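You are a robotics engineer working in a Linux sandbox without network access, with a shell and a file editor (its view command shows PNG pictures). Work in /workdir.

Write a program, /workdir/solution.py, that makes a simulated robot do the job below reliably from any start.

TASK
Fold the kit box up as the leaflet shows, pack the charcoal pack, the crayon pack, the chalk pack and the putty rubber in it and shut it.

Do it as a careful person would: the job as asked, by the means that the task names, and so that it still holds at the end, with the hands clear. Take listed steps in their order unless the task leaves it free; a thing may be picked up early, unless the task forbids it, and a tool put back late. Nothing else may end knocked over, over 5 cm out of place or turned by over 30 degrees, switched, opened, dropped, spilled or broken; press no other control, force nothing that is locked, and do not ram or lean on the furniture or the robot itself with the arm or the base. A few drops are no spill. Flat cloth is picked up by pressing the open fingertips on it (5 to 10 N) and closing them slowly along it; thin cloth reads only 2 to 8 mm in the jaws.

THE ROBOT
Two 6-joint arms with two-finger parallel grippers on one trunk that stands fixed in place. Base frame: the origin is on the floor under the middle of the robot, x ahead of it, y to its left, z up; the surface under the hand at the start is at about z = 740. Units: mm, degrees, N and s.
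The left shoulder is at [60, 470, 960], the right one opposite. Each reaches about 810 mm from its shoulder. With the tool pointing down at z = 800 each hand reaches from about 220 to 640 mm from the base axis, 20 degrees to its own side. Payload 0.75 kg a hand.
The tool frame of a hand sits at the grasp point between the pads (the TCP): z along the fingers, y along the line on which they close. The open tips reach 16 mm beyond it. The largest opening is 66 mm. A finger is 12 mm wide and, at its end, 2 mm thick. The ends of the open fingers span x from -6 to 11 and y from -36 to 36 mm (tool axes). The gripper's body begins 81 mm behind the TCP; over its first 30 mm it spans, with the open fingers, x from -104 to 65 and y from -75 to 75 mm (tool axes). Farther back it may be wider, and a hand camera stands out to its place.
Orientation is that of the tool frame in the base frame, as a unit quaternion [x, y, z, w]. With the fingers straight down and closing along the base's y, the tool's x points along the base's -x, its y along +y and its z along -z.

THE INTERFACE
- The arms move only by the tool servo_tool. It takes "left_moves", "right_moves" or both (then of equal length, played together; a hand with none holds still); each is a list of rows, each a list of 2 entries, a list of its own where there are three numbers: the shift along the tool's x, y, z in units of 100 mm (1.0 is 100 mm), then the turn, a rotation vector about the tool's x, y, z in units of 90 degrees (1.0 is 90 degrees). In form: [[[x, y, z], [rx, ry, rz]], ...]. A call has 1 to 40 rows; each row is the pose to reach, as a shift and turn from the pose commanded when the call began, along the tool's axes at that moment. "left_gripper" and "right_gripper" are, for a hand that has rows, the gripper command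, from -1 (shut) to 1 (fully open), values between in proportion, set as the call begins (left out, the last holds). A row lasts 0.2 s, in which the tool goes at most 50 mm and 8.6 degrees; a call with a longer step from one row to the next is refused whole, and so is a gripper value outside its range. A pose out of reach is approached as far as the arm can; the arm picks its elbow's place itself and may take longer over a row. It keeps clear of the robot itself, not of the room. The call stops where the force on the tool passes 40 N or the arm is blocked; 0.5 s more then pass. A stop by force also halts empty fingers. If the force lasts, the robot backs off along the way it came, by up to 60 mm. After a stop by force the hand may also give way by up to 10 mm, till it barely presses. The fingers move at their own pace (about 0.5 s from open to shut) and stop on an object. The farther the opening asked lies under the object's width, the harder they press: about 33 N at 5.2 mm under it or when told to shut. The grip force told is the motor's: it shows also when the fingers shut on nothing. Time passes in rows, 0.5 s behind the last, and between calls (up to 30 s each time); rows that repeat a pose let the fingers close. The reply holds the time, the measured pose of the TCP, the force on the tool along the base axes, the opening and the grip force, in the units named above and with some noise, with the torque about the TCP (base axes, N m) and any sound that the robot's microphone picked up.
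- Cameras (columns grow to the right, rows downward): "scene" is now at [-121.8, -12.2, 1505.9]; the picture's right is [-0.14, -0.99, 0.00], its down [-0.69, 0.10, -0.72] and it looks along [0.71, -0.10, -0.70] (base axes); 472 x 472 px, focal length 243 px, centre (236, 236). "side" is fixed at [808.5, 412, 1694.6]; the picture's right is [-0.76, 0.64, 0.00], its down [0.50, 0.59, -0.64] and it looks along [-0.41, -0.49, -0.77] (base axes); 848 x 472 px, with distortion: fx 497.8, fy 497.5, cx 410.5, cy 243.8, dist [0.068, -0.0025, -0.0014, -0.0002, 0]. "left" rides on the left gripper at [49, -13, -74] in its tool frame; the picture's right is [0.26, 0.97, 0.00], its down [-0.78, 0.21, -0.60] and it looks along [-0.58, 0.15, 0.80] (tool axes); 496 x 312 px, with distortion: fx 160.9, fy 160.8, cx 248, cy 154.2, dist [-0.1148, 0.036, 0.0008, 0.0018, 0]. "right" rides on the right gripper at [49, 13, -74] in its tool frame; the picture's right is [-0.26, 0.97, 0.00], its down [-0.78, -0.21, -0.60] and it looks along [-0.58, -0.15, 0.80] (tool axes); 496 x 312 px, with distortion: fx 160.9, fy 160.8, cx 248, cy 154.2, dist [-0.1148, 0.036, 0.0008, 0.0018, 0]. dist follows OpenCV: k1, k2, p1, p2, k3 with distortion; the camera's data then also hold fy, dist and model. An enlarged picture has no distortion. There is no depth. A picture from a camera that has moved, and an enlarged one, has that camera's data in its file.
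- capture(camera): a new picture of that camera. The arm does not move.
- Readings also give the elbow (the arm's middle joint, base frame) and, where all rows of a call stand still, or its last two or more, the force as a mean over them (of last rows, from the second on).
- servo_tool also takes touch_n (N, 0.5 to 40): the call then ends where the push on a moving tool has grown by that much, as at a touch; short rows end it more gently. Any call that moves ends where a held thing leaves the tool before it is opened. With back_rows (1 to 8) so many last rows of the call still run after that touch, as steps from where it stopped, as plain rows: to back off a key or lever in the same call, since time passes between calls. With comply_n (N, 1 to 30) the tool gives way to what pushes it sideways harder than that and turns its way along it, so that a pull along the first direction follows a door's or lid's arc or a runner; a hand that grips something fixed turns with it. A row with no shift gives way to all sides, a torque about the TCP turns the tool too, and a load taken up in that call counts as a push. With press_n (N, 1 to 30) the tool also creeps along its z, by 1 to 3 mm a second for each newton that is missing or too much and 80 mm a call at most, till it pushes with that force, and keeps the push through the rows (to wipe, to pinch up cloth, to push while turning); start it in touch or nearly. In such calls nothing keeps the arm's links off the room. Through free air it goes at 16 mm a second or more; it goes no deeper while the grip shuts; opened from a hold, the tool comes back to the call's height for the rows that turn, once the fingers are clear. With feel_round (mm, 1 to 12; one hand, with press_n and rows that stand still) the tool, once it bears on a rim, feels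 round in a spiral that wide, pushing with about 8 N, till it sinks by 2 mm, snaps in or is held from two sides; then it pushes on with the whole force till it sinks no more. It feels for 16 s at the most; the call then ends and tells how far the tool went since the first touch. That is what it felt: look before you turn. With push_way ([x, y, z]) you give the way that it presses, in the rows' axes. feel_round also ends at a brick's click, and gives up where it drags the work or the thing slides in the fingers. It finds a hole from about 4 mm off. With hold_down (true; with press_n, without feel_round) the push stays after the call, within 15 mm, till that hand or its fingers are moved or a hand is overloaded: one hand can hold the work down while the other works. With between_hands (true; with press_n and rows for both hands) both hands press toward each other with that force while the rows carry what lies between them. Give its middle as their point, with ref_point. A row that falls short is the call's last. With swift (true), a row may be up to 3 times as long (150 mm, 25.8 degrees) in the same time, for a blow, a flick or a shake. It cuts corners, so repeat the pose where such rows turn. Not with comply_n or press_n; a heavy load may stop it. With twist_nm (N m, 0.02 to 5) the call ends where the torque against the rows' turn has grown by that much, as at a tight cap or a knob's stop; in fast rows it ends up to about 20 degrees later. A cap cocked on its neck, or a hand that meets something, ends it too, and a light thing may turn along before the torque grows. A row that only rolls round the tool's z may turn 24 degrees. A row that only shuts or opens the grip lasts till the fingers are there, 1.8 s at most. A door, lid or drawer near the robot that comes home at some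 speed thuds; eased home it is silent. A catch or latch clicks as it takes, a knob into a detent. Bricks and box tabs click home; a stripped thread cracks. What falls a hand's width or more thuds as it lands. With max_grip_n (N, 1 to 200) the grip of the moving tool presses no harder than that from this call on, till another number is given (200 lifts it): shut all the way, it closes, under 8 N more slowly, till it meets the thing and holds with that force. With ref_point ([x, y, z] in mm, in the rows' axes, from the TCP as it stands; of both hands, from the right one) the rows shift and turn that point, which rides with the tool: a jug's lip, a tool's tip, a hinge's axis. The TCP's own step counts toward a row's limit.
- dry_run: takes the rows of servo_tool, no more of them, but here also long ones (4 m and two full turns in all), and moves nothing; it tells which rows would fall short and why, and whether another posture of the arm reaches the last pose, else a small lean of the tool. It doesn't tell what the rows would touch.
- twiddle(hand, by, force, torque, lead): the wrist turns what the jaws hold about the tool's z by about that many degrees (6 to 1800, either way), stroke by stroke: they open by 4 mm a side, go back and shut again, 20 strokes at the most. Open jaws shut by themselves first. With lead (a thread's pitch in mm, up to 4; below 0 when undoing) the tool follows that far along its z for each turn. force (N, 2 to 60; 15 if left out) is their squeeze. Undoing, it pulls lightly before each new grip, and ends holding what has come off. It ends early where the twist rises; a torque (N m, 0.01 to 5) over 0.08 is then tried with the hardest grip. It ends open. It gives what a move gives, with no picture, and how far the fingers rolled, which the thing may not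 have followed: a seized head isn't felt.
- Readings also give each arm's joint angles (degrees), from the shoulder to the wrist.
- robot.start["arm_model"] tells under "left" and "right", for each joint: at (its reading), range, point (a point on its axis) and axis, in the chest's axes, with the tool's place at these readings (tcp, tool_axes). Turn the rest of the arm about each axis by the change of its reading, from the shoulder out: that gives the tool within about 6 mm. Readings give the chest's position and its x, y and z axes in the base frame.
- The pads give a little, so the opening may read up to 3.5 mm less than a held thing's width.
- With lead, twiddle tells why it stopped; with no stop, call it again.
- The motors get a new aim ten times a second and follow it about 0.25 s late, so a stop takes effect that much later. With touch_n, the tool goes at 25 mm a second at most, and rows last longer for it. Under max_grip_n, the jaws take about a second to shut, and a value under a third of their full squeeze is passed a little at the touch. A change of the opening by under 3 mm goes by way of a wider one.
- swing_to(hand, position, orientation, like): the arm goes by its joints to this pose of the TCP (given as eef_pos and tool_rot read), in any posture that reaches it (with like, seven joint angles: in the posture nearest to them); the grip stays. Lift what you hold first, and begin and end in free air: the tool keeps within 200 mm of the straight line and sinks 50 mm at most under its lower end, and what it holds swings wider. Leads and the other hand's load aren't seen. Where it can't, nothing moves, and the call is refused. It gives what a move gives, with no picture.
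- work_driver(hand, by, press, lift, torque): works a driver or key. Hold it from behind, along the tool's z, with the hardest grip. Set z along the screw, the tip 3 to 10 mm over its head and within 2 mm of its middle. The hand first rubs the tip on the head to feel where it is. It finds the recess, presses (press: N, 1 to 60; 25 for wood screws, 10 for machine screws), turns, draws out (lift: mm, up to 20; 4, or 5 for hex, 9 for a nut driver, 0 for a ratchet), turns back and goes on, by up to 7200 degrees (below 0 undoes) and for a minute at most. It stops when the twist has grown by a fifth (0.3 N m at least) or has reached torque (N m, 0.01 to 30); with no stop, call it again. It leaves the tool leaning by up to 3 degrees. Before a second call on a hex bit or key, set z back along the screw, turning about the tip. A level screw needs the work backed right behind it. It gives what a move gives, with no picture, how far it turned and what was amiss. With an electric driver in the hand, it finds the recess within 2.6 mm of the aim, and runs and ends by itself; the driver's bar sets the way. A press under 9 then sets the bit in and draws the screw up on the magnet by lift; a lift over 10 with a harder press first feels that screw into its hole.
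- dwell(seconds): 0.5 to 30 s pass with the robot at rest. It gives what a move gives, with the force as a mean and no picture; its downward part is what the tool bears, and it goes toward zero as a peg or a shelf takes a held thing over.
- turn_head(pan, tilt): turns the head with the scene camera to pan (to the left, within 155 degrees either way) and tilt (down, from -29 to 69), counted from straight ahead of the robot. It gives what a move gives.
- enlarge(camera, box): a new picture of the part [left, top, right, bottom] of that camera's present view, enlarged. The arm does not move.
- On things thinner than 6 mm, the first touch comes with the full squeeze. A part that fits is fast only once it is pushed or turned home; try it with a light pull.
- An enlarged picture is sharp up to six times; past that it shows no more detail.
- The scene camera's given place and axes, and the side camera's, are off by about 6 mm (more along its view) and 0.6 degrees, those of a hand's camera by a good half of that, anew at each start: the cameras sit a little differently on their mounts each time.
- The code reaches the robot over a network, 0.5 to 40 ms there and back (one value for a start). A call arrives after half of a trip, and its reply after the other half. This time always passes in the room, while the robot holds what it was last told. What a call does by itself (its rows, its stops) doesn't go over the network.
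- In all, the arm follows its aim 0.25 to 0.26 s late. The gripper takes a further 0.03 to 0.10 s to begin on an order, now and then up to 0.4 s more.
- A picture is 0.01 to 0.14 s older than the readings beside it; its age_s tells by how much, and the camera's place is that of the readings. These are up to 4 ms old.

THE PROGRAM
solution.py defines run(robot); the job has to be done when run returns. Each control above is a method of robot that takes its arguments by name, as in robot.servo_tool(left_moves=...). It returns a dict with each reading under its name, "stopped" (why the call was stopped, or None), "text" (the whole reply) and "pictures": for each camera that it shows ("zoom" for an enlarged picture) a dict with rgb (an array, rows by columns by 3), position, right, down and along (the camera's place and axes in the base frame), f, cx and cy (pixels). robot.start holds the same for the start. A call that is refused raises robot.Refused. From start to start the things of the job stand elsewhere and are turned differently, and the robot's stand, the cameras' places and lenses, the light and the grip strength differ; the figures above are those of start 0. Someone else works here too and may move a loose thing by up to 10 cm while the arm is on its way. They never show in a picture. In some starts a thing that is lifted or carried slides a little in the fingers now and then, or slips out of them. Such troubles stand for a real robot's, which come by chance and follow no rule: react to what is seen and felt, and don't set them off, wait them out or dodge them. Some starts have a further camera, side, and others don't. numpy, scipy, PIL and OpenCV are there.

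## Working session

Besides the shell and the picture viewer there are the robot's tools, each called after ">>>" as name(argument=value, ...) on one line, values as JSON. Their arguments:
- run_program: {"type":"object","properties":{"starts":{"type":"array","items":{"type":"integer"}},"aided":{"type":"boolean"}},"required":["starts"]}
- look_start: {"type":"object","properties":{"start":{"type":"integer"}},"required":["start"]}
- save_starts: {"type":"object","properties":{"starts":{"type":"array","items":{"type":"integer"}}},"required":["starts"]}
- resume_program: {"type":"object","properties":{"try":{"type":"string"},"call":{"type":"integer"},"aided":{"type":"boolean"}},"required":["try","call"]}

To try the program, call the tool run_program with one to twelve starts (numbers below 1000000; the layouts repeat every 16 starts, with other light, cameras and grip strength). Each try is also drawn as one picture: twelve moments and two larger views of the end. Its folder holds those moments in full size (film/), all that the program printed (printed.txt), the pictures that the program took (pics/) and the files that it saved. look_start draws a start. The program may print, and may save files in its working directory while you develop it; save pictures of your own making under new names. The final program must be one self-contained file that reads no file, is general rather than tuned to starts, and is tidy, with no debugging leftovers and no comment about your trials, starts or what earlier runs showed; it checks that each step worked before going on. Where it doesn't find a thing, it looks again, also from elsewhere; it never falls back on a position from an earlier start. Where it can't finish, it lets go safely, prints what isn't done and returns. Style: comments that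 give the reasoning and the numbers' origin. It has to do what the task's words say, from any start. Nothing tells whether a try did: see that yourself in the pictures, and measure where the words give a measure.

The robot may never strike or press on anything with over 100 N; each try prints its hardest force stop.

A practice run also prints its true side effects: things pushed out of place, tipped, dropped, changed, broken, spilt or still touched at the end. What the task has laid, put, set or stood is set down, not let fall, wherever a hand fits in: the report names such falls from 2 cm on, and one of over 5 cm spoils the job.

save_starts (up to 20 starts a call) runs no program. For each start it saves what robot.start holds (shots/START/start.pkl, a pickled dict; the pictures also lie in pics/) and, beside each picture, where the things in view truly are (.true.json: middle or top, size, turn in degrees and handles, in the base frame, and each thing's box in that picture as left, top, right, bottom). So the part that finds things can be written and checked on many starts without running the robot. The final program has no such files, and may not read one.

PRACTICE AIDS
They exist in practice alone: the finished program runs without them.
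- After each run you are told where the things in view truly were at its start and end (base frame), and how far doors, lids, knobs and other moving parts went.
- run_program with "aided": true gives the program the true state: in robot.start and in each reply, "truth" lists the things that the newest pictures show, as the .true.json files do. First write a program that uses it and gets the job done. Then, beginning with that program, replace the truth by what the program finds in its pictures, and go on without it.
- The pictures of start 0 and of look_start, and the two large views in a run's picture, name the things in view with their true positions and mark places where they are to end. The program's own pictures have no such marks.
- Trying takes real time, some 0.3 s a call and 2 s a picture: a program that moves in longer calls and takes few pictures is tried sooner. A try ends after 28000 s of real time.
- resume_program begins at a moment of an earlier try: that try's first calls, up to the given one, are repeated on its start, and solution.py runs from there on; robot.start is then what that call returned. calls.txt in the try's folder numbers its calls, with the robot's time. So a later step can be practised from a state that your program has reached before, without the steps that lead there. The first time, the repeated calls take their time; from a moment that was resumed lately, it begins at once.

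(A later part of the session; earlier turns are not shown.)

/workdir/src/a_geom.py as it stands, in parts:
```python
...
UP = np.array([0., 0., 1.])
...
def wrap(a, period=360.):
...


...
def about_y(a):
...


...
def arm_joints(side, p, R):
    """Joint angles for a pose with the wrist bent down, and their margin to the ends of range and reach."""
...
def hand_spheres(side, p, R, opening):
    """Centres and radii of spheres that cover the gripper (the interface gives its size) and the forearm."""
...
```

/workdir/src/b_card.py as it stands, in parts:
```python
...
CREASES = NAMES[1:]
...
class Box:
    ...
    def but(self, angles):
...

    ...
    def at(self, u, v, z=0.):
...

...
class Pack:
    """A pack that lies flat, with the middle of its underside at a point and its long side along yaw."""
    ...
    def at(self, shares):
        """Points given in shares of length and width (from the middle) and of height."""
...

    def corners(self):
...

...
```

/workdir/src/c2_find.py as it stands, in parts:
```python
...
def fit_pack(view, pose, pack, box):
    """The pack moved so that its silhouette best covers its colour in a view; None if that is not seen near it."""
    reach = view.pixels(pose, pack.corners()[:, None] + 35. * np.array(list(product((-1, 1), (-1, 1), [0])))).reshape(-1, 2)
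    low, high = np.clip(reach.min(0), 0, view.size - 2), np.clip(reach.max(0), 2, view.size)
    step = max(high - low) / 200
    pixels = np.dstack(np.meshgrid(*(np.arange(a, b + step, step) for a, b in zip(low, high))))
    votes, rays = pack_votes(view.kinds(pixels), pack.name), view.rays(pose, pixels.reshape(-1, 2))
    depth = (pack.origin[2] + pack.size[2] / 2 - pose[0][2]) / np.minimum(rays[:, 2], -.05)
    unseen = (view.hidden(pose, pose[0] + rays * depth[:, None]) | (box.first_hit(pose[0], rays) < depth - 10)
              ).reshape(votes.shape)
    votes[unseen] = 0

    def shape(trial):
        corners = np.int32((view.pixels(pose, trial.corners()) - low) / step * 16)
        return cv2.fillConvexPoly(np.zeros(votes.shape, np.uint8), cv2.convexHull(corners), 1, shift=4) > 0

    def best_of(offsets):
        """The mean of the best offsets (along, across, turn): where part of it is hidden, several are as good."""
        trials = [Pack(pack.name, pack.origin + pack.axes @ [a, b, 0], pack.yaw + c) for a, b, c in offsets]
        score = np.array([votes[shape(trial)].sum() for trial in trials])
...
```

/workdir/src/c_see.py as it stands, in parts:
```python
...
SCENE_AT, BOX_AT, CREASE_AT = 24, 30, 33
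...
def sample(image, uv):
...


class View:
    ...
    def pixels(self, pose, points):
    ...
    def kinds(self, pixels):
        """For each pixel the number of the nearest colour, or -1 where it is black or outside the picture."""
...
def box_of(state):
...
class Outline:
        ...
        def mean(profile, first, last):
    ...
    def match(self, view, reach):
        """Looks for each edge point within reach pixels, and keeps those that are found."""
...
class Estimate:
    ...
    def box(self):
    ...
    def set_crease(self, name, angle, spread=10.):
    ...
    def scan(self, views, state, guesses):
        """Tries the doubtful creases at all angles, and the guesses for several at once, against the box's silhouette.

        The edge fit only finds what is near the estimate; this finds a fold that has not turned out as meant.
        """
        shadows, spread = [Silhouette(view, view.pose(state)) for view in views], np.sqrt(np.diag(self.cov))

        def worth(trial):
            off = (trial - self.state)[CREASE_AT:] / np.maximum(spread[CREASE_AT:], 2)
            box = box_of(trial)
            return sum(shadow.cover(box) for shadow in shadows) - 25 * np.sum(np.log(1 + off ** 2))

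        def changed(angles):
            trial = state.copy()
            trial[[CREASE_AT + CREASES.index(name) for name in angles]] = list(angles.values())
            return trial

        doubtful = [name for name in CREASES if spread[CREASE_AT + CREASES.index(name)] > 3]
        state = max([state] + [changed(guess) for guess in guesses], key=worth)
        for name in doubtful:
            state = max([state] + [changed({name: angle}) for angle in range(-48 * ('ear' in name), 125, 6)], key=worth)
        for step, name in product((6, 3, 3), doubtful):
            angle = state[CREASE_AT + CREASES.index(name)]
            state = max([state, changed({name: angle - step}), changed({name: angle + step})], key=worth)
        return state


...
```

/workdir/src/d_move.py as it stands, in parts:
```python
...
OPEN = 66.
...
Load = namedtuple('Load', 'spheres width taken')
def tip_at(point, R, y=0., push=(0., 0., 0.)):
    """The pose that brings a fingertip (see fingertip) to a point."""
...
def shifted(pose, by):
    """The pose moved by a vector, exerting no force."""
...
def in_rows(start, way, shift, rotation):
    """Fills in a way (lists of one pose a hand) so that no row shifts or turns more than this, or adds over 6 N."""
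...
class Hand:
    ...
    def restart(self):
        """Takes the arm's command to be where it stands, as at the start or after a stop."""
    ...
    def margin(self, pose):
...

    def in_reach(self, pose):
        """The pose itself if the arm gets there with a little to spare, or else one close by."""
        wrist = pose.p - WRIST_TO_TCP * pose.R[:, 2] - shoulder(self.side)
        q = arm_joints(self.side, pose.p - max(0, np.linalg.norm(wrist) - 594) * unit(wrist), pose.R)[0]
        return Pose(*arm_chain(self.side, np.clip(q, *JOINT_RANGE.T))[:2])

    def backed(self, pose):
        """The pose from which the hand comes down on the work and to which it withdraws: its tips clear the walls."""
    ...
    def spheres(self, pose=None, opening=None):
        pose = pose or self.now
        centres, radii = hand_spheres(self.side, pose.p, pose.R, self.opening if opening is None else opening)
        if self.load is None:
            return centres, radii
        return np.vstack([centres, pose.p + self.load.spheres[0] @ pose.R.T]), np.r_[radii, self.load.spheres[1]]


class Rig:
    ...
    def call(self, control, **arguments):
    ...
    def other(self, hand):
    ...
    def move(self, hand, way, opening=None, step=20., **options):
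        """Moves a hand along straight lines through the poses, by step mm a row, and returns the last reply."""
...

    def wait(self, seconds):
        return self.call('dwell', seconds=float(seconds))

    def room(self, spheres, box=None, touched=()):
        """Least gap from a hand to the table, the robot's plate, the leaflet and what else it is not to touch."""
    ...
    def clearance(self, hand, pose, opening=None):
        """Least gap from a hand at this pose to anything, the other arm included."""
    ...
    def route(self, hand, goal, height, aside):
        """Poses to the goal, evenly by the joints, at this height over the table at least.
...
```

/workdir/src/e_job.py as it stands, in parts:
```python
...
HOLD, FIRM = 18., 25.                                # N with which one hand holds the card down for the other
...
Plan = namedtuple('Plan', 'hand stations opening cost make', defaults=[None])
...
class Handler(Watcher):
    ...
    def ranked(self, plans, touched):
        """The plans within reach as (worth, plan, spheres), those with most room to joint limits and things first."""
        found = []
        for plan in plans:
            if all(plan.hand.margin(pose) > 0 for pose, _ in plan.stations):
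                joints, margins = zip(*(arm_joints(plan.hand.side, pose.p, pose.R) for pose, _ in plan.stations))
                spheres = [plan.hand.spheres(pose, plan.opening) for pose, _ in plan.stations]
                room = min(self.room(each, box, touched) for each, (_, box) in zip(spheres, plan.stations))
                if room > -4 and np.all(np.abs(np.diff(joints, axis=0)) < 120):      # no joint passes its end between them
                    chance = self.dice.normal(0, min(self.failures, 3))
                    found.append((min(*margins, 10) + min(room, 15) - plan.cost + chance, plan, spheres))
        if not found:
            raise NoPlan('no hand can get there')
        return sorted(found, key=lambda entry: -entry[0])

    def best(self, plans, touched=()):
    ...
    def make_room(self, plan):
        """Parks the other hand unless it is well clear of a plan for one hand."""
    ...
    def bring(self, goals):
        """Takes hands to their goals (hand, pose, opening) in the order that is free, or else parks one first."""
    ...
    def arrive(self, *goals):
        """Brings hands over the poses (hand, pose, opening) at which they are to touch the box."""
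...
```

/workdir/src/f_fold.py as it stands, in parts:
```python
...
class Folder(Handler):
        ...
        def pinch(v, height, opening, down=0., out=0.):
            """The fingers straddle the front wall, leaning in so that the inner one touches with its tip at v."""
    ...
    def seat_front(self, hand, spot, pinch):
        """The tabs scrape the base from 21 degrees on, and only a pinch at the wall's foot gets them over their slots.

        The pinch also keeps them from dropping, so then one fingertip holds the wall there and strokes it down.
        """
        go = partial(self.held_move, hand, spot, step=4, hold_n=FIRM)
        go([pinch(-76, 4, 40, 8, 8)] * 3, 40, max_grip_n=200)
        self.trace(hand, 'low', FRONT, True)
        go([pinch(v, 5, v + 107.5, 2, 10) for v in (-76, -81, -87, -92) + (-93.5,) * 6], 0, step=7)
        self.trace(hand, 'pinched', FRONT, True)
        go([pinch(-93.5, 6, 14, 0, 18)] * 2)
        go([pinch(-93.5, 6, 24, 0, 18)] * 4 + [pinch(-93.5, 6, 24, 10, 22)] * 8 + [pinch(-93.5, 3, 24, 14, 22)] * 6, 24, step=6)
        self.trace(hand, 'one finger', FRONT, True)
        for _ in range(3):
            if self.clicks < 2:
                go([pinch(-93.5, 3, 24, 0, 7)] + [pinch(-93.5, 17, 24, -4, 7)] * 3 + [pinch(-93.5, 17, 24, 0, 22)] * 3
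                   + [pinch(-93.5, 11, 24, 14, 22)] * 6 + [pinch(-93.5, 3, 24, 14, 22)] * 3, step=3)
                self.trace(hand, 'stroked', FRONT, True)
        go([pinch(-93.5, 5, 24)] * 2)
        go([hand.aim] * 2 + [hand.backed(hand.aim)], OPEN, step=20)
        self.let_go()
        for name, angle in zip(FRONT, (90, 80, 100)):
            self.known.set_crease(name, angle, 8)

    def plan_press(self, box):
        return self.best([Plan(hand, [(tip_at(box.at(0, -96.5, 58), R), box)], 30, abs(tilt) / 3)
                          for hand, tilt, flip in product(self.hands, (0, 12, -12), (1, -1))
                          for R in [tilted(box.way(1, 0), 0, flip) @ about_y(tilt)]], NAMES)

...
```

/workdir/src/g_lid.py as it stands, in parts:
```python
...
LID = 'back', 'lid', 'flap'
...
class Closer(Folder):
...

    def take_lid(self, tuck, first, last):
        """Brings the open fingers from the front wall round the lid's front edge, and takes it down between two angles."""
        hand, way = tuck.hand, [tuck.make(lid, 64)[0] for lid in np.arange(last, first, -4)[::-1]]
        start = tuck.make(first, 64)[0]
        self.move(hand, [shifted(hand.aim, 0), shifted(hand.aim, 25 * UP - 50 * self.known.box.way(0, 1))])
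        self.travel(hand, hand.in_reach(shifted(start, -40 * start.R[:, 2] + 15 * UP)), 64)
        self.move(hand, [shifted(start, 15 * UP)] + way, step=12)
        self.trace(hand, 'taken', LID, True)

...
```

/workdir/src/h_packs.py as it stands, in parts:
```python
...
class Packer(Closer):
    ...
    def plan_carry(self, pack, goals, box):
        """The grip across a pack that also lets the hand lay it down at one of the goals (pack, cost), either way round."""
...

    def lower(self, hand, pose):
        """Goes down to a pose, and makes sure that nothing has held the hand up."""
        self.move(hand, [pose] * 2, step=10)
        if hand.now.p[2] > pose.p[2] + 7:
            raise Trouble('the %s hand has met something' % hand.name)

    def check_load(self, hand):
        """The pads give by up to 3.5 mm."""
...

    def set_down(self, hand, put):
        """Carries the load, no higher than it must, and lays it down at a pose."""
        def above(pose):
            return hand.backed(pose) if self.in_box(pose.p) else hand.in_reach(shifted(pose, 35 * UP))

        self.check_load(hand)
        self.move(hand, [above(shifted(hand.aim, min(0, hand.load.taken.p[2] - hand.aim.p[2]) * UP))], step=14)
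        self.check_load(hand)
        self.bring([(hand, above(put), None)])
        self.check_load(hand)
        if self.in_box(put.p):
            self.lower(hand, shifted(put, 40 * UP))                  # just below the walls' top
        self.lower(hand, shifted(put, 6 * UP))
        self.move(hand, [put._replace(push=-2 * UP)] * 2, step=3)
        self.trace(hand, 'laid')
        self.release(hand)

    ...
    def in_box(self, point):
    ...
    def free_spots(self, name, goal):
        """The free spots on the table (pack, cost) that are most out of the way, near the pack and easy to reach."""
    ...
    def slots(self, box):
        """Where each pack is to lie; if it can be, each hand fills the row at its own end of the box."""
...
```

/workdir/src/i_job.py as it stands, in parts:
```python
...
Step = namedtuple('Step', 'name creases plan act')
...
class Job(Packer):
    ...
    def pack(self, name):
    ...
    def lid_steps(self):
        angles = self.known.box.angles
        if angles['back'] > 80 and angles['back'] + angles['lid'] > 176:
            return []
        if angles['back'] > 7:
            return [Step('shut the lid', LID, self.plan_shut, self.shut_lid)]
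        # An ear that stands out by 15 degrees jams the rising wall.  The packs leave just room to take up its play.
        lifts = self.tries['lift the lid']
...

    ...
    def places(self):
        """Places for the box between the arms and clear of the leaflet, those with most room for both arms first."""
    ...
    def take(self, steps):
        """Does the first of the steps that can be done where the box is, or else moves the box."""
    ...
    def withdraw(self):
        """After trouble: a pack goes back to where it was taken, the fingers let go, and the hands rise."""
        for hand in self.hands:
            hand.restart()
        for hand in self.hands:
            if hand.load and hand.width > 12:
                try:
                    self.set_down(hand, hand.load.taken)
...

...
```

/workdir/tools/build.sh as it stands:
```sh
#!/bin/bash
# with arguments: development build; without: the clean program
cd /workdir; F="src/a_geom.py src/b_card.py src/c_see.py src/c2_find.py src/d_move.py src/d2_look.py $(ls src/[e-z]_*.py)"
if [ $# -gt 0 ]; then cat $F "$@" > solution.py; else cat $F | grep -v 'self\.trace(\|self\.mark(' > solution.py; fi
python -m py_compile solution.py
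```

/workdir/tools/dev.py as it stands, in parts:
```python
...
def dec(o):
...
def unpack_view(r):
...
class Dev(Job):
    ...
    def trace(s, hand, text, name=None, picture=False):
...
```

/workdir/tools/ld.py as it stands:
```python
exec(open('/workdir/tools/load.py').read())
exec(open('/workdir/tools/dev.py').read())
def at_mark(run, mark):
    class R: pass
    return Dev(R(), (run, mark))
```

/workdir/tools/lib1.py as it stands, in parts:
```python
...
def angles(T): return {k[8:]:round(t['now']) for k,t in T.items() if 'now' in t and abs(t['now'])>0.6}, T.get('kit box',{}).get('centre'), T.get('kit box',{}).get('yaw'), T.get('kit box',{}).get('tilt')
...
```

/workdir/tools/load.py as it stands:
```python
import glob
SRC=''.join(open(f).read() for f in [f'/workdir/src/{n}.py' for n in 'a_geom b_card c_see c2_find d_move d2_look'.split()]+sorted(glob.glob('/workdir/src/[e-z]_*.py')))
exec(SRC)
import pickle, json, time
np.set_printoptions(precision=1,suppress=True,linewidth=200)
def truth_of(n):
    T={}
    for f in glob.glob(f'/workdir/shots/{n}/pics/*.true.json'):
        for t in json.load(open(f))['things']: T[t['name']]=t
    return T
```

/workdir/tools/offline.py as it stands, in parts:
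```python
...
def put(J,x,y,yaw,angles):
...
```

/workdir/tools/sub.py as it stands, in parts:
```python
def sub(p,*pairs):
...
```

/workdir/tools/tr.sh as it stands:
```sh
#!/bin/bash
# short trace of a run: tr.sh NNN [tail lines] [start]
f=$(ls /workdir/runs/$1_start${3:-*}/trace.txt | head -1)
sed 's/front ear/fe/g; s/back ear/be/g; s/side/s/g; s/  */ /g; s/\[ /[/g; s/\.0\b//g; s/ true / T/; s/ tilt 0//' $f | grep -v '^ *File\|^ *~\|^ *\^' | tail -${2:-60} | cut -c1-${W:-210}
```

```bash
cd /workdir && cp -r src old/src_0830 && cat tools/sub.py && cat > /tmp/e1.py <<'EOF'
exec(open('/workdir/tools/sub.py').read())
# charcoal against shadow
sub('c2_find.py', """    votes[unseen] = 0
""", """    if 'charcoal' in pack.name:          # the table in the hand's shadow is as dark, but bluer
        votes[sample(view.colours, pixels)[..., 0] < -.27] = -1
    votes[unseen] = 0
""")
# scan: only really doubtful creases over their whole range
sub('c_see.py', """        doubtful = [name for name in CREASES if spread[CREASE_AT + CREASES.index(name)] > 3]
        state = max([state] + [changed(guess) for guess in guesses], key=worth)
        for name in doubtful:
            state = max([state] + [changed({name: angle}) for angle in range(-48 * ('ear' in name), 125, 6)], key=worth)
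        for step, name in product((6, 3, 3), doubtful):
""", """        # A crease that has only been moved within its play is not tried at all angles.
        doubtful, lost = ([name for name, s in zip(CREASES, spread[CREASE_AT:]) if s > least] for least in (3, 5.5))
        state = max([state] + [changed(guess) for guess in guesses], key=worth)
        for name in lost:
            state = max([state] + [changed({name: angle}) for angle in range(-48 * ('ear' in name), 125, 6)], key=worth)
        for step, name in product((6, 6, 3, 3), doubtful):
""")
# joint wrap between the backed poses and the stations
sub('e_job.py', """            if all(plan.hand.margin(pose) > 0 for pose, _ in plan.stations):
                joints, margins = zip(*(arm_joints(plan.hand.side, pose.p, pose.R) for pose, _ in plan.stations))
                spheres = [plan.hand.spheres(pose, plan.opening) for pose, _ in plan.stations]
                room = min(self.room(each, box, touched) for each, (_, box) in zip(spheres, plan.stations))
                if room > -4 and np.all(np.abs(np.diff(joints, axis=0)) < 120):      # no joint passes its end between them
                    chance = self.dice.normal(0, min(self.failures, 3))
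                    found.append((min(*margins, 10) + min(room, 15) - plan.cost + chance, plan, spheres))
""", """            hand, (poses, boxes) = plan.hand, zip(*plan.stations)
            if all(hand.margin(pose) > 0 for pose in poses):
                spheres = [hand.spheres(pose, plan.opening) for pose in poses]
                room = min(self.room(each, box, touched) for each, box in zip(spheres, boxes))
                if room > -4 and hand.can_follow([hand.backed(poses[0]), *poses, hand.backed(poses[-1])]):
                    chance = self.dice.normal(0, min(self.failures, 3))
                    found.append((min(*map(hand.margin, poses), 10) + min(room, 15) - plan.cost + chance, plan, spheres))
""")
sub('d_move.py', """    def in_reach(self, pose):
""", """    def can_follow(self, poses):
        \"\"\"Whether no joint passes the end of its range from one pose to the next.\"\"\"
        return np.all(np.abs(np.diff([arm_joints(self.side, pose.p, pose.R)[0] for pose in poses], axis=0)) < 120)

    def in_reach(self, pose):
""")
sub('f_fold.py', """        go([pinch(-76, 4, 40, 8, 8)] * 3, 40, max_grip_n=200)
""", """        go([pinch(-76, 4, 40, 8, 8)] * 3, 40, hold_n=HOLD, max_grip_n=200)
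""", """(-93.5,) * 6], 0, step=7)""", """(-93.5,) * 6], 0, step=7, hold_n=HOLD)""",
"""        go([pinch(-93.5, 5, 24)] * 2)
        go([hand.aim] * 2 + [hand.backed(hand.aim)], OPEN, step=20)
""", """        go([pinch(-93.5, 5, 24)] * 2, hold_n=HOLD)
        go([hand.aim] * 2 + [hand.backed(hand.aim)], OPEN, step=20, hold_n=HOLD)
""", """    def plan_press(self, box):
        return self.best([Plan(hand, [(tip_at(box.at(0, -96.5, 58), R), box)], 30, abs(tilt) / 3)
""", """    def plan_press(self, box, v=-96.5):
        return self.best([Plan(hand, [(tip_at(box.at(0, v, 58), R), box)], 30, abs(tilt) / 3)
""")
sub('g_lid.py', """    def take_lid(self, tuck, first, last):
""", """    def plan_home(self, box):
        return self.plan_press(box.but({'back': 90, 'lid': 90}), -60)

    def press_lid(self):
        \"\"\"Presses a lid home that has stuck with its flap already behind the front wall.\"\"\"
        plan = self.plan_home(self.known.box)
        hand, top = plan.hand, plan.stations[0][0]
        self.make_room(plan)
        self.arrive((hand, top, plan.opening))
        self.move(hand, [top] + [top._replace(push=-6 * UP)] * 20, step=8)
        self.trace(hand, 'pressed', LID, True)
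        self.move(hand, [top, hand.backed(top)], step=12)
        self.known.set_crease('lid', 90, 6)

    def take_lid(self, tuck, first, last):
""")
sub('i_job.py', """        if angles['back'] > 7:
""", """        # Only the flap's rubbing on the inner wall keeps the lid from springing back to 60 degrees or less.
        if angles['back'] > 80 and angles['lid'] > 72 and self.tries['press the lid'] < 2 * self.tries['shut the lid']:
            return [Step('press the lid', LID, self.plan_home, self.press_lid)]
        if angles['back'] > 7:
""")
sub('h_packs.py', """    def lower(self, hand, pose):
        \"\"\"Goes down to a pose, and makes sure that nothing has held the hand up.\"\"\"
        self.move(hand, [pose] * 2, step=10)
""", """    def lower(self, hand, pose, way=()):
        \"\"\"Goes slowly down to a pose (at the end of a way, if given), and makes sure that nothing has held the hand up.\"\"\"
        down = [row[0] for row in in_rows([way[-1] if way else hand.aim], [[pose]] * 2, 10, 7.5)]
        self.move(hand, [*way, *down], step=45)
""", """    def set_down(self, hand, put):
        \"\"\"Carries the load, no higher than it must, and lays it down at a pose.\"\"\"
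        def above(pose):
            return hand.backed(pose) if self.in_box(pose.p) else hand.in_reach(shifted(pose, 35 * UP))

        self.check_load(hand)
        self.move(hand, [above(shifted(hand.aim, min(0, hand.load.taken.p[2] - hand.aim.p[2]) * UP))], step=14)
        self.check_load(hand)
        self.bring([(hand, above(put), None)])
        self.check_load(hand)
        if self.in_box(put.p):
            self.lower(hand, shifted(put, 40 * UP))                  # just below the walls' top
        self.lower(hand, shifted(put, 6 * UP))
""", """    def low_way(self, hand, goal):
        \"\"\"Poses that end over the goal and rise only where something is in the way; none if there is no such way.\"\"\"
        poses = [row[0] for row in in_rows([hand.aim], [[pose] for pose in self.route(hand, goal, 0, 0)], 15, 2.5)]
        poses = [shifted(pose, (min(hand.aim.p[2], goal.p[2]) - pose.p[2]) * UP) for pose in poses]
        rises = [next((rise for rise in range(0, 120, 6) if self.clearance(hand, shifted(pose, rise * UP)) > 14), 120)
                 for pose in poses]
        # A row spans three poses, so each is as high as its three neighbours on either side have to be.
        way = [shifted(pose, max(rises[max(i - 3, 0):i + 4]) * UP) for i, pose in enumerate(poses)]
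        if max(rises) < 120 and min(map(hand.margin, way)) > 0:
            return way[::3] + way[-1:] * 3
        return []

    def set_down(self, hand, put):
        \"\"\"Carries the load and lays it down at a pose.  It is kept low, so that it comes to no harm if it slips.\"\"\"
        self.check_load(hand)
        self.move(hand, [shifted(hand.aim, max(0, hand.load.taken.p[2] + 24 - hand.aim.p[2]) * UP)], step=14)
        self.check_load(hand)
        over = shifted(put, (36 if self.in_box(put.p) else 24) * UP)         # in the box, well below the walls' top
        way = self.low_way(hand, over)
        if not way:
            self.move(hand, [hand.backed(shifted(hand.aim, -24 * UP))], step=14)
            self.bring([(hand, hand.backed(put), None)])
        self.lower(hand, over, way)
        self.check_load(hand)
        self.lower(hand, shifted(put, 6 * UP))
""")
EOF
python /tmp/e1.py; cat tools/sim.py | head -60
```

```text
def sub(p,*pairs):
    p='/workdir/src/'+p; s=open(p).read()
    for a,b in zip(pairs[::2],pairs[1::2]):
        assert s.count(a)==1,(p,s.count(a),a)
        s=s.replace(a,b)
    open(p,'w').write(s)
# dry walk through the state machine: planners only, ideal outcomes
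exec(open('/workdir/tools/offline.py').read())
import sys
LEAF={0:(712,-140,-3),1:(668,20,-2),2:(655,120,-8),3:(650,230,0),4:(675,-20,2),5:(668,90,-12),6:(556,-30,-6),7:(600,-40,-5),8:(668,-30,3),9:(662,-215,1),10:(655,60,-10),11:(650,10,-4),12:(621,50,0),13:(630,-110,-3),14:(587,-10,-5),15:(574,0,6)}
TAB={0:(185,-720,488),1:(264,-604,596),2:(185,-500,700),3:(185,-492,724),4:(264,-668,545),5:(185,-512,688),6:(185,-556,620),7:(185,-616,584),8:(185,-656,536),9:(185,-692,508),10:(268,-552,628),11:(185,-596,596),12:(185,-580,632),13:(185,-656,540),14:(185,-590,610),15:(185,-552,636)}
class Sim(Job):
    def say(s,t): s.out.append(t)
    def setp(s,b): s.known.place_box(*b.origin[:2],b.yaw)
    def calibrate(s): s.tints={'a':1}
    def look(s,g=()): return []
    def withdraw(s): pass
    def park_both(s): pass
    def drag(s,g): s.plan_drag(s.known.box,g); s.setp(g); s.say('DRAG(%.0f,%.0f,%.0f)'%(*g.origin[:2],g.yaw))
    def crack(s,n):
        b=s.known.box; s.plan_crack(b,n); s.known.place_box(*(b.origin-10*b.crease(n)[1])[:2],b.yaw); s.known.set_crease(n,11)
    def sweep(s,n,w,h):
        s.plan_sweep(s.known.box,n,h); s.known.set_crease(n,w)
        for e in CREASES:
            if PANELS[e][0]==n: s.known.set_crease(e,-25 if 'front' in e else -16)
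    def hook_ear(s,n): s.plan_hook(s.known.box,n); s.known.set_crease(n,3)
    def fold_ear(s,n,w,h): s.plan_ear(s.known.box,n,h); s.known.set_crease(n,w); pass
    def square_sides(s): s.plan_square(s.known.box)
    def raise_front(s): s.plan_raise(s.known.box); s.known.set_crease('front',42)
    def roll_front(s):
        s.plan_roll(s.known.box)
        for k in FRONT: s.known.set_crease(k,90)
    def press_front(s): s.plan_press(s.known.box); s.clicks=2
    def carry(s,n,goals):
        p=s.plan_carry(s.packs[n],goals,s.known.box); s.packs[n]=p.make
        s.say('%s>%s(%.0f,%.0f,lean%.0f)'%(n[:4],p.hand.name[0],*p.make.origin[:2],np.degrees(np.arccos(-p.stations[0][0].R[2,2].clip(-1,1)))))
    def make_room(s,p): s.say('NUDGE'); raise SystemExit
    def count_packs(s):
        s.packed=True; b=s.known.box
        for k,f in (('n+',lambda:s.plan_ear(b.but({'back ear+':75}),'back ear+',104)),('n-',lambda:s.plan_ear(b.but({'back ear-':75}),'back ear-',104)),('prop',lambda:s.plan_prop(b.but({'back':50,'lid':55})))):
            try: r=f(); s.say(k+r[-2].hand.name[0]+'%.0f'%r[-2].cost)
            except NoPlan as e: s.say(k+'NOPLAN')
    def lift_lid(s): s.plan_lift(s.known.box); s.known.set_crease('back',13)
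    def shut_lid(s): s.plan_shut(s.known.box); s.known.set_crease('back',90); s.known.set_crease('lid',90)
for n in map(int,sys.argv[1:]):
    J=Sim(Fake(n)); J.box_found=True; T=truth_of(n); J.out=[]; t0=time.time()
    put(J,*T['kit box']['centre'][:2],T['kit box']['yaw'],{})
    J.packs={k:Pack(k,(*T[k]['centre'][:2],TABLE),T[k]['yaw']) for k in PACKS}
    x,y,a=LEAF[n]; J.leaflet=np.array([x,y,TABLE]),np.array([cosd(a),sind(a),0]); J.table=TAB[n]
    try: J.work()
    except SystemExit: pass
    print(n,' '.join(J.out),'%.0fs'%(time.time()-t0),flush=True)
```

```bash
cd /workdir && export OMP_NUM_THREADS=1 OPENBLAS_NUM_THREADS=1; cat > /tmp/e2.py <<'EOF'
exec(open('/workdir/tools/sub.py').read())
sub('d_move.py', """        centres, radii = hand_spheres(self.side, pose.p, pose.R, self.opening if opening is None else opening)
        if self.load is None:
            return centres, radii
""", """        if self.load is None:
            return hand_spheres(self.side, pose.p, pose.R, self.opening if opening is None else opening)
        centres, radii = hand_spheres(self.side, pose.p, pose.R, self.load.width)
""", """    def wait(self, seconds):
        return self.call('dwell', seconds=float(seconds))

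""", "")
sub('i_job.py', """        for hand in self.hands:
            hand.restart()
        for hand in self.hands:
            if hand.load""", """        self.call('dwell', seconds=1.5)  # fingers that have lost their load take this long to shut
        for hand in self.hands:
            hand.restart()
        for hand in self.hands:
            if hand.load""")
EOF
python /tmp/e2.py; cat > /tmp/t5.py <<'EOF'
exec(open('/workdir/tools/ld.py').read())
import re
for run in sys.argv[1:]:
    seen=set()
    for l in open(f'/workdir/runs/{run}/trace.txt').read().split('\n')[::-1]:
        m = re.match(r'== (\d+) .* (pack|move) the (\w+ \w+)$', l)
        if not m or (m[2],m[3]) in seen: continue
        seen.add((m[2],m[3])); j = at_mark(run, int(m[1])); name = m[3]; b = j.known.box
        goals = [(j.slots(b)[name], 0)] if m[2]=='pack' else j.free_spots(name, j.places()[0])
        try: plan = j.plan_carry(j.packs[name], goals, b)
        except NoPlan: print(run, name, 'noplan'); continue
        h = plan.hand; take, put = [p for p,_ in plan.stations]
        o = j.other(h); o.read = arm_joints(o.side, np.array([280., 540.*o.side, 1030.]), about_y(180))[0]
        c, r = j.packs.pop(name).spheres(); h.load = Load(((c - take.p) @ take.R, r), plan.opening-6, take); h.aim = shifted(take, 24*UP)
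        t=time.time(); way = j.low_way(h, shifted(put, (36 if j.in_box(put.p) else 24)*UP))
        print(run[-3:], m[2], name[:4], [int(p.p[2]-take.p[2]) for p in way], '%.1fs'%(time.time()-t))
EOF
python /tmp/t5.py 079_start459 079_start451 079_start457 079_start455 079_start452
```

```text
459 pack chal [24, 24, 24, 24, 90, 90, 90, 66, 72, 72, 72, 72, 72, 72] 0.2s
459 pack putt [30, 66, 66, 66, 66, 24, 24, 48, 66, 72, 72, 72, 72] 0.1s
459 pack cray [30, 30, 30, 30] 0.0s
459 pack char [24, 24, 24, 24, 24, 24, 24, 60, 72, 72, 72, 72, 72, 72] 0.1s
459 move chal [24, 24, 24, 24, 24, 24, 24, 24, 24, 24, 24, 24, 24, 24, 24, 24] 0.0s
459 move cray [24, 24, 24, 24, 24, 24, 24, 24, 24, 24, 24, 24, 24] 0.0s
459 move char [24, 24, 24, 24, 24, 24, 24, 24, 24, 24, 24, 24, 24, 24, 24, 24, 24] 0.0s
451 pack char [24, 24, 24, 24, 66, 66, 66, 66, 66, 66, 66, 66, 72, 72, 72, 72, 72] 0.2s
451 pack cray [24, 24, 24, 24, 24, 24, 24, 24, 48, 72, 72, 72, 72, 72, 72, 30, 30, 30] 0.2s
451 pack chal [24, 24, 24, 24, 24, 24, 66, 72, 72, 72, 72, 72, 72] 0.1s
451 pack putt [24, 24, 24, 24, 24, 24, 24, 24, 72, 72, 72, 72, 72, 72, 72] 0.3s
451 move putt [24, 24, 24, 24, 24, 24, 24, 24] 0.0s
451 move chal [24, 24, 24, 24, 24, 24, 24, 24, 24, 24, 24, 24, 24, 24, 24, 24, 24, 24] 0.1s
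457 pack chal [24, 24, 24, 24, 24, 24, 24, 24, 24, 24, 24, 24, 24, 24, 24, 42, 60, 66, 66, 66, 60, 72, 72, 72, 72, 72, 72, 72] 0.3s
457 pack putt [24, 24, 24, 24, 60, 66, 66, 66, 66, 66, 54, 60, 66, 66, 66, 66] 0.2s
457 pack cray [24, 24, 24, 24, 24, 60, 72, 72, 72, 72, 72, 66, 36, 36, 36] 0.1s
457 pack char [24, 24, 24, 24, 24, 24, 24, 60, 72, 72, 72, 72, 72, 72] 0.1s
457 move chal [24, 24, 30, 36, 36, 36, 36, 36, 36, 36, 36, 36, 36, 36, 36, 36, 24, 24, 24, 24] 0.1s
457 move cray [24, 24, 24, 24, 24, 24, 24, 24, 24, 24] 0.0s
457 move char [24, 24, 24, 24, 24, 24, 24, 24, 24, 24, 24, 24] 0.0s
455 pack chal [24, 24, 24, 24, 24, 24, 60, 66, 66, 66, 66, 66, 66, 66, 66, 66, 66, 66, 66, 72, 72, 72, 72, 72, 72] 0.4s
455 pack putt [24, 24, 60, 66, 66, 66, 54, 24, 24, 24, 54, 66, 66, 66, 66, 66] 0.1s
455 pack cray [24, 24, 24, 72, 72, 72, 72, 72, 72, 72, 36, 36, 36] 0.1s
455 pack char [66, 66, 24, 24, 24, 24, 24, 24, 24, 54, 72, 78, 78, 78, 72, 72, 72] 0.1s
455 move putt [24, 24, 24, 24, 24, 24, 24, 24] 0.0s
452 pack chal [24, 24, 24, 24, 24, 24, 24, 24, 24, 24, 54, 54, 72, 72, 72, 72, 72, 72] 0.1s
452 pack putt [24, 24, 24, 66, 66, 66, 66, 66, 66, 66, 48, 66, 66, 66, 66, 66] 0.2s
452 pack cray [24, 24, 24, 24, 24, 66, 72, 78, 78, 78, 78, 66, 36, 36, 36] 0.1s
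452 pack char [24, 24, 24, 24, 24, 24, 24, 24, 24, 72, 72, 72, 72, 72, 72, 72, 72, 72] 0.1s
```

```bash
cd /workdir && export OMP_NUM_THREADS=1 OPENBLAS_NUM_THREADS=1; cat > /tmp/t6.py <<'EOF'
exec(open('/workdir/tools/ld.py').read())
E=[]
for f in sorted(glob.glob('/workdir/runs/07[789]_*/pack*.pkl')):
    d = pickle.load(open(f,'rb')); p = dec(d['pack'])
    if 'charcoal' not in p.name: continue
    t = d['truth'].get(p.name)
    if not t or t['n']<d['n']-2: continue
    v = unpack_view(d['views'][0]); pose = v.pose(d['state'])
    q = fit_pack(v, pose, p, box_of(d['state']))
    if q is None: print(f, 'NONE', (p.origin-t['centre'])[:2]); continue
    e = (q.origin - t['centre']) @ q.axes; E.append([e[0], e[1], wrap(q.yaw-t['yaw'],180)])
    if '452' in f or '455' in f: print(f[14:], np.array(E[-1]))
E=np.abs(E); print(len(E), E.mean(0), E.max(0))
EOF
python /tmp/t6.py
```

```text
079_start452/pack0894.pkl [3.8 1.4 0.5]
079_start452/pack0910.pkl [3.5 1.8 0. ]
079_start452/pack0926.pkl [3.3 2.5 0. ]
079_start452/pack0938.pkl [-0.2  3.3  1.3]
079_start455/pack0848.pkl [ -6.5 -13.8  -1.6]
079_start455/pack0860.pkl [ 6.2 -7.6 -1.7]
99 [2.6 3.3 0.7] [19.1 13.8  2.2]
```

```bash
cd /workdir && export OMP_NUM_THREADS=1 OPENBLAS_NUM_THREADS=1; W=150 tools/tr.sh 079 2000 455 | awk '/pack the charcoal/{p=1} /pack the putty/{p=0} p' | head; cat > /tmp/t3.py <<'EOF'
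exec(open('/workdir/tools/ld.py').read())
ims=[]
for n in (848, 860):
    d = pickle.load(open(f'/workdir/runs/079_start455/pack{n:04d}.pkl','rb')); v = unpack_view(d['views'][0]); p = dec(d['pack'])
    pose = v.pose(d['state']); im = v.rgb.copy(); t=d['truth'][p.name]
    q = fit_pack(v, pose, p, box_of(d['state'])); tp = Pack(p.name, (*t['centre'][:2], p.origin[2]), t['yaw'])
    px = np.dstack(np.meshgrid(np.arange(v.size[0]), np.arange(v.size[1]))).astype(float); k = v.kinds(px)
    pal = np.array([(200,150,80),(60,90,200),(255,255,255),(30,30,30),(220,50,50),(50,200,50),(250,220,0),(255,0,255)],np.uint8)
    km = pal[k]
    for a in (im, km):
        for x,c in ((q,(0,255,255)),(tp,(255,255,0))): cv2.polylines(a, [cv2.convexHull(np.int32(v.pixels(pose, x.corners())))], True, c)
    ims.append(np.hstack([im[:260], km[:260]]))
cv2.imwrite('/workdir/pics/m.png', np.vstack(ims)[..., ::-1])
EOF
python /tmp/t3.py
```

```text
== 828 t=1674 real=1926 pack the charcoal pack
drag to [404. 25.] 180
[832] confirm 0.2 256/326 122/192
[846] look [410. 29.] 181 err [5.4 -7.9] -0.7 | be+ 90/85
== 846 t=1713 real=1980 pack the charcoal pack
[848] measure char [262. 454.] err [12.7 -2.1] -2 z 749
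[851] l gripped charcoal pack: e [-1. 1. -1.] F [3. -2. 2.] w 34.3 g 19
[856] l laid: e [-1. 0. 0.] F [4. -3. 4.] w 34.3 g 18
[860] measure char [408. 75.] err [6.4 -7.5] -2 z 752
== 860 t=1738 real=2007 pack the crayon pack
```

View /workdir/pics/m.png

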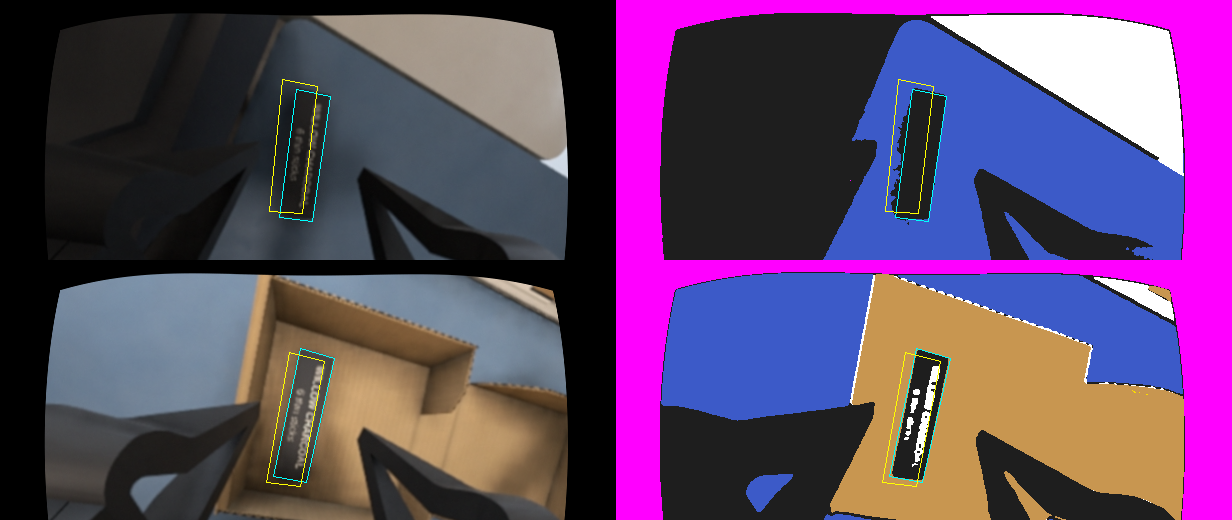

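```bash
cd /workdir && tools/build.sh && awk 'length>120 {print FILENAME":"FNR": "length}' src/*.py | wc -l; awk 'length>120 && !/self\.trace/ {print FILENAME":"FNR":"$0}' src/*.py | sed 's/^src\///; s/:  */: /' ; python - <<'EOF'
import ast,re
s=open('/workdir/solution.py').read(); t=ast.parse(s)
names=set()
for n in ast.walk(t):
    if isinstance(n,(ast.FunctionDef,ast.ClassDef)): names.add(n.name)
    if isinstance(n,ast.Name) and isinstance(n.ctx,ast.Store): names.add(n.id)
    if isinstance(n,ast.Attribute) and isinstance(n.ctx,ast.Store): names.add(n.attr)
    if isinstance(n,ast.alias): names.add(n.asname or n.name)
print([n for n in names if len(re.findall(r'\b'+n+r'\b',s))<2])
for f in ast.walk(t):
    if isinstance(f,ast.FunctionDef):
        st={n.id for n in ast.walk(f) if isinstance(n,ast.Name) and isinstance(n.ctx,ast.Store)}|{a.arg for a in f.args.args}
        ld={n.id for n in ast.walk(f) if isinstance(n,ast.Name) and isinstance(n.ctx,ast.Load)}
        if st-ld-{'_','self'}: print(f.name, st-ld-{'_','self'})
EOF
```

```text
60
c2_find.py:86: """Where on a map (9 mm over the table) a patch of the pack's colour and size lies amid table or card, if anywhere."""
c2_find.py:100: reach = view.pixels(pose, pack.corners()[:, None] + 35. * np.array(list(product((-1, 1), (-1, 1), [0])))).reshape(-1, 2)
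c2_find.py:129: spilt = np.sum(votes[cv2.dilate(np.uint8(inside), np.ones((25, 25))) > cv2.dilate(np.uint8(inside), np.ones((7, 7)))] > 0)
c_see.py:10:COLOURS = {'card': (0, 0, -.15), 'table': (-.38, -.01, -.3), 'paper': (-.2, -.01, .3), 'charcoal pack': (-.24, -.01, -.8),
c_see.py:50: spots = sample(colours, self.pixels(self.told, np.array(list(product(range(230, 570, 8), range(-400, 400, 8),
c_see.py:67: """This hand camera's view as it would be from other joint readings, for planning (the picture is the old one)."""
c_see.py:75: return range(SCENE_AT, BOX_AT) if self.camera == 'scene' else range(ARM_AT[self.camera], ARM_AT[self.camera] + 12)
c_see.py:143: # Card inside and blue table outside.  The robot is grey; so is the table where it is washed out, but far lighter.
d2_look.py:67: """Corrects the estimate by the views, if much of the outline, lengthwise and across, is where the fit puts it."""
d2_look.py:101: """Finds the box anywhere on the table, and the packs that the scene camera sees, with the arms out of the way."""
d2_look.py:114: """Enters those of the packs that a view shows elsewhere than they were thought to be, and tells which it shows."""
d2_look.py:154: self.packs.update({name: Pack(name, box.at(*place), box.yaw + yaw) for name, (place, yaw) in self.stowed.items()})
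e_job.py:62: found.append((min(*map(hand.margin, poses), 10) + min(room, 15) - plan.cost + chance, plan, spheres))
e_job.py:110: waiting = [goal for goal in waiting if goal[0] is not in_the_way] + [goal for goal in goals if goal[0] is in_the_way]
e_job.py:129: """With up to 15 N of friction in it, the force that is read has to stay under the 40 N that stop the robot."""
e_job.py:140: self.move_together([stroke.hand, hold.hand], [[shifted(first, 8 * UP), shifted(spot, 8 * UP)], [first, spot]], 18)
e_job.py:155: plans = [Plan(hand, [(shut_tip(b.at(u, v, CARD_TOP), about_z(b.yaw - stages[1].yaw) @ R), b) for b in stages],
e_job.py:157: for u, v in product((-55, 0, 55), along) for R, cost in leaning(hand, stages[1].at(u, v), (0, 15, 30))]
e_job.py:164: plan = self.best([Plan(hand, [(tip_at(b.at(u, -98, 34), tilted(b.way(0, 1), 0, flip) @ about_y(lean)), b) for b in stages],
e_job.py:184: pulls = [6 * unit(way[-1].p - way[0].p + 1e-6) * min(1, np.linalg.norm(way[-1].p - way[0].p) / 10) for way in ways]
e_job.py:189: self.move_together(self.hands, [[pose._replace(push=pull - 15 * UP) for pose, pull in zip(rows[-1], pulls)]] * 2)
f_fold.py:36: """Ways to hold the box down while a panel at one of its ends is folded, and the panels that are touched in it."""
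f_fold.py:54: return self.best([Plan(hand, [(make(-4, -7), box), (make(TILT, TILT / 5), box)], span, abs(lean) / 6 + cost, make)
f_fold.py:55: for hand, (spot, cost), flip, lean in product(self.hands, self.spots(name), (1, -1), (0, 12, -12))
f_fold.py:79: self.move(hand, [pose(tilt, 0, down, 8) for tilt in np.linspace(level - .7, level + 2, 6)], span - 18, max_grip_n=4)
f_fold.py:101: tip = hinge + spot * np.cross(UP, out) + WIDTH[name] * e - HALF * n - 13 * (face if angle < 86 - tilt else e)
f_fold.py:108: strokes = [Plan(hand, [(shifted(make(box.angles[name]), 10 * out), box)] + [(make(angle), b) for angle, b in stages],
f_fold.py:128: self.held_move(hand, spot, [pose(angle, 5 * (angle < 55), min(2 + (angle - start) / 7, force)) for angle in arc], step=8)
f_fold.py:157: for hand, first, last, lean, flip in product(self.hands, (-40, -25, -10, 5), (0, 20), (33, 42), (1, -1))
f_fold.py:159: strokes = [plan for plan in strokes if self.room(plan.hand.spheres(plan.stations[0][0], 0), box, ['front', 'back']) > 2]
f_fold.py:192: """13 mm behind their end the shut fingers are about 14 mm thick either way; there they meet the top edge."""
f_fold.py:231: hands, (inner, outer) = [plan.hand for plan in plans], zip(*([pose for pose, _ in plan.stations] for plan in plans))
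f_fold.py:250: tip = edge + 14 * to_crease if to_crease[2] < -pad[2] else edge - min(14, (edge[2] - TABLE - 1) / pad[2]) * pad
f_fold.py:251: return tip_at(tip + 5.5 * abs(sind(lean)) * pad, tilted(inward, 45, flip) @ about_y(lean), -flip * SLACK / 2,
f_fold.py:255: strokes = [Plan(hand, [(shifted(lift(0)[0], -12 * inward), box), lift(2), lift(4)], SLACK, abs(lean) / 6 + abs(u) / 15, lift)
f_fold.py:296: table = [(*np.maximum(row[:3], np.minimum(start, (91, 60, 45) if i else 180)), *row[3:]) for i, row in enumerate(ROLL)]
f_fold.py:305: pose = against(point, normal, tilted(inward, tilt, flip) @ about_y(lean), flip * opening / 2, force + more, clear)
f_fold.py:328: self.held_move(hand, spot, [roll(stage, more)[0] for stage in stages], roll(stages[-1])[2], hold_n=FIRM, max_grip_n=200)
f_fold.py:332: self.held_move(hand, spot, [prop(angle)[0] for angle in np.r_[box.angles['front']:90:6, [90] * 3]], hold_n=FIRM)
f_fold.py:367: go([pinch(-93.5, 6, 24, 0, 18)] * 4 + [pinch(-93.5, 6, 24, 10, 22)] * 8 + [pinch(-93.5, 3, 24, 14, 22)] * 6, 24, step=6)
g_lid.py:68: + [make(stage) for stage in range(min(int(first) + 1, 4), 5)], 0, abs(lean) / 10 + abs(u) / 30, make)
g_lid.py:89: tucks = [Plan(hand, [make(44 if bent(box) else 60, 64)[:2], make(80)[:2], make(90, 64, 8)[:2]], 64, abs(lean) / 6, make)
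g_lid.py:91: stops = [Plan(hand, [(against(box.at(0, 104, 30), -backward, R, 0), tucks[0].stations[0][1])], 45, abs(tilt - 30) / 5)
g_lid.py:136: """Brings the open fingers from the front wall round the lid's front edge, and takes it down between two angles."""
h_packs.py:38: """The grip across a pack that also lets the hand lay it down at one of the goals (pack, cost), either way round."""
h_packs.py:40: for hand, axis, flip, lean, off in product(self.hands, (1, 0), (1, -1), (0, 10, -10, 20, -20, 32, -32), (0, .18, -.18)):
h_packs.py:46: cost + abs(lean) / 5 + 10 * abs(off) + self.in_box(put.p) * abs(box.local(put.p)[0]) / 5, laid)
h_packs.py:49: return self.best(plans, [pack.name, 'base', 'lid', 'front', 'top', 'inner'][:6 if box.angles['front'] < 8 else 3])
h_packs.py:83: width = min((size for size in pack.size[:2] if abs(size - width) < 10), key=lambda size: abs(size - 1.5 - hand.width))
h_packs.py:90: """Goes slowly down to a pose (at the end of a way, if given), and makes sure that nothing has held the hand up."""
i_job.py:9:FRONT_STATES = [dict(zip(FRONT, angles)) for angles in ((0, 0, 6), (42, 1, 10), (50, 53, 50), (90, 80, 100), (90, 90, 90))]
i_job.py:16:# Where the base best lies (x, and y toward its front) for both arms to reach all of the blank, and later all of the box.
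i_job.py:44: steps.append(Step('hook ' + name, creases, partial(self.plan_hook, name=name), partial(self.hook_ear, name)))
i_job.py:66: # The wall soon springs open if its tabs are not in, so after four seatings it counts without the two clicks.
i_job.py:81: if box.angles['front'] + box.angles['inner'] < 4.5 and self.tries['crack inner'] < 2 * self.tries['raise the front'] + 3:
i_job.py:163: for name in ('back ear+', 'back ear-') if angles[name] < 80 + 5 * lifts and self.tries['nudge ' + name] <= lifts
i_job.py:178: steps = (self.panel_steps(['side+', 'side-']) or self.panel_steps([name for name in CREASES if 'ear' in name])
i_job.py:265: self.move(hand, [hand.in_reach(shifted(hand.aim, shift * unit(UP - .5 * hand.aim.R[:, 2])))], max_grip_n=200)
i_job.py:285: self.look(LID_STATES if self.packed else [] if self.front_home or not self.tries['crack inner'] else FRONT_STATES)
i_job.py:306: print('Not done: %s, and what comes after that.' % ', '.join(self.left) if self.left else 'The box is packed and shut.')
['rest_after']
raise_front {'names'}
```

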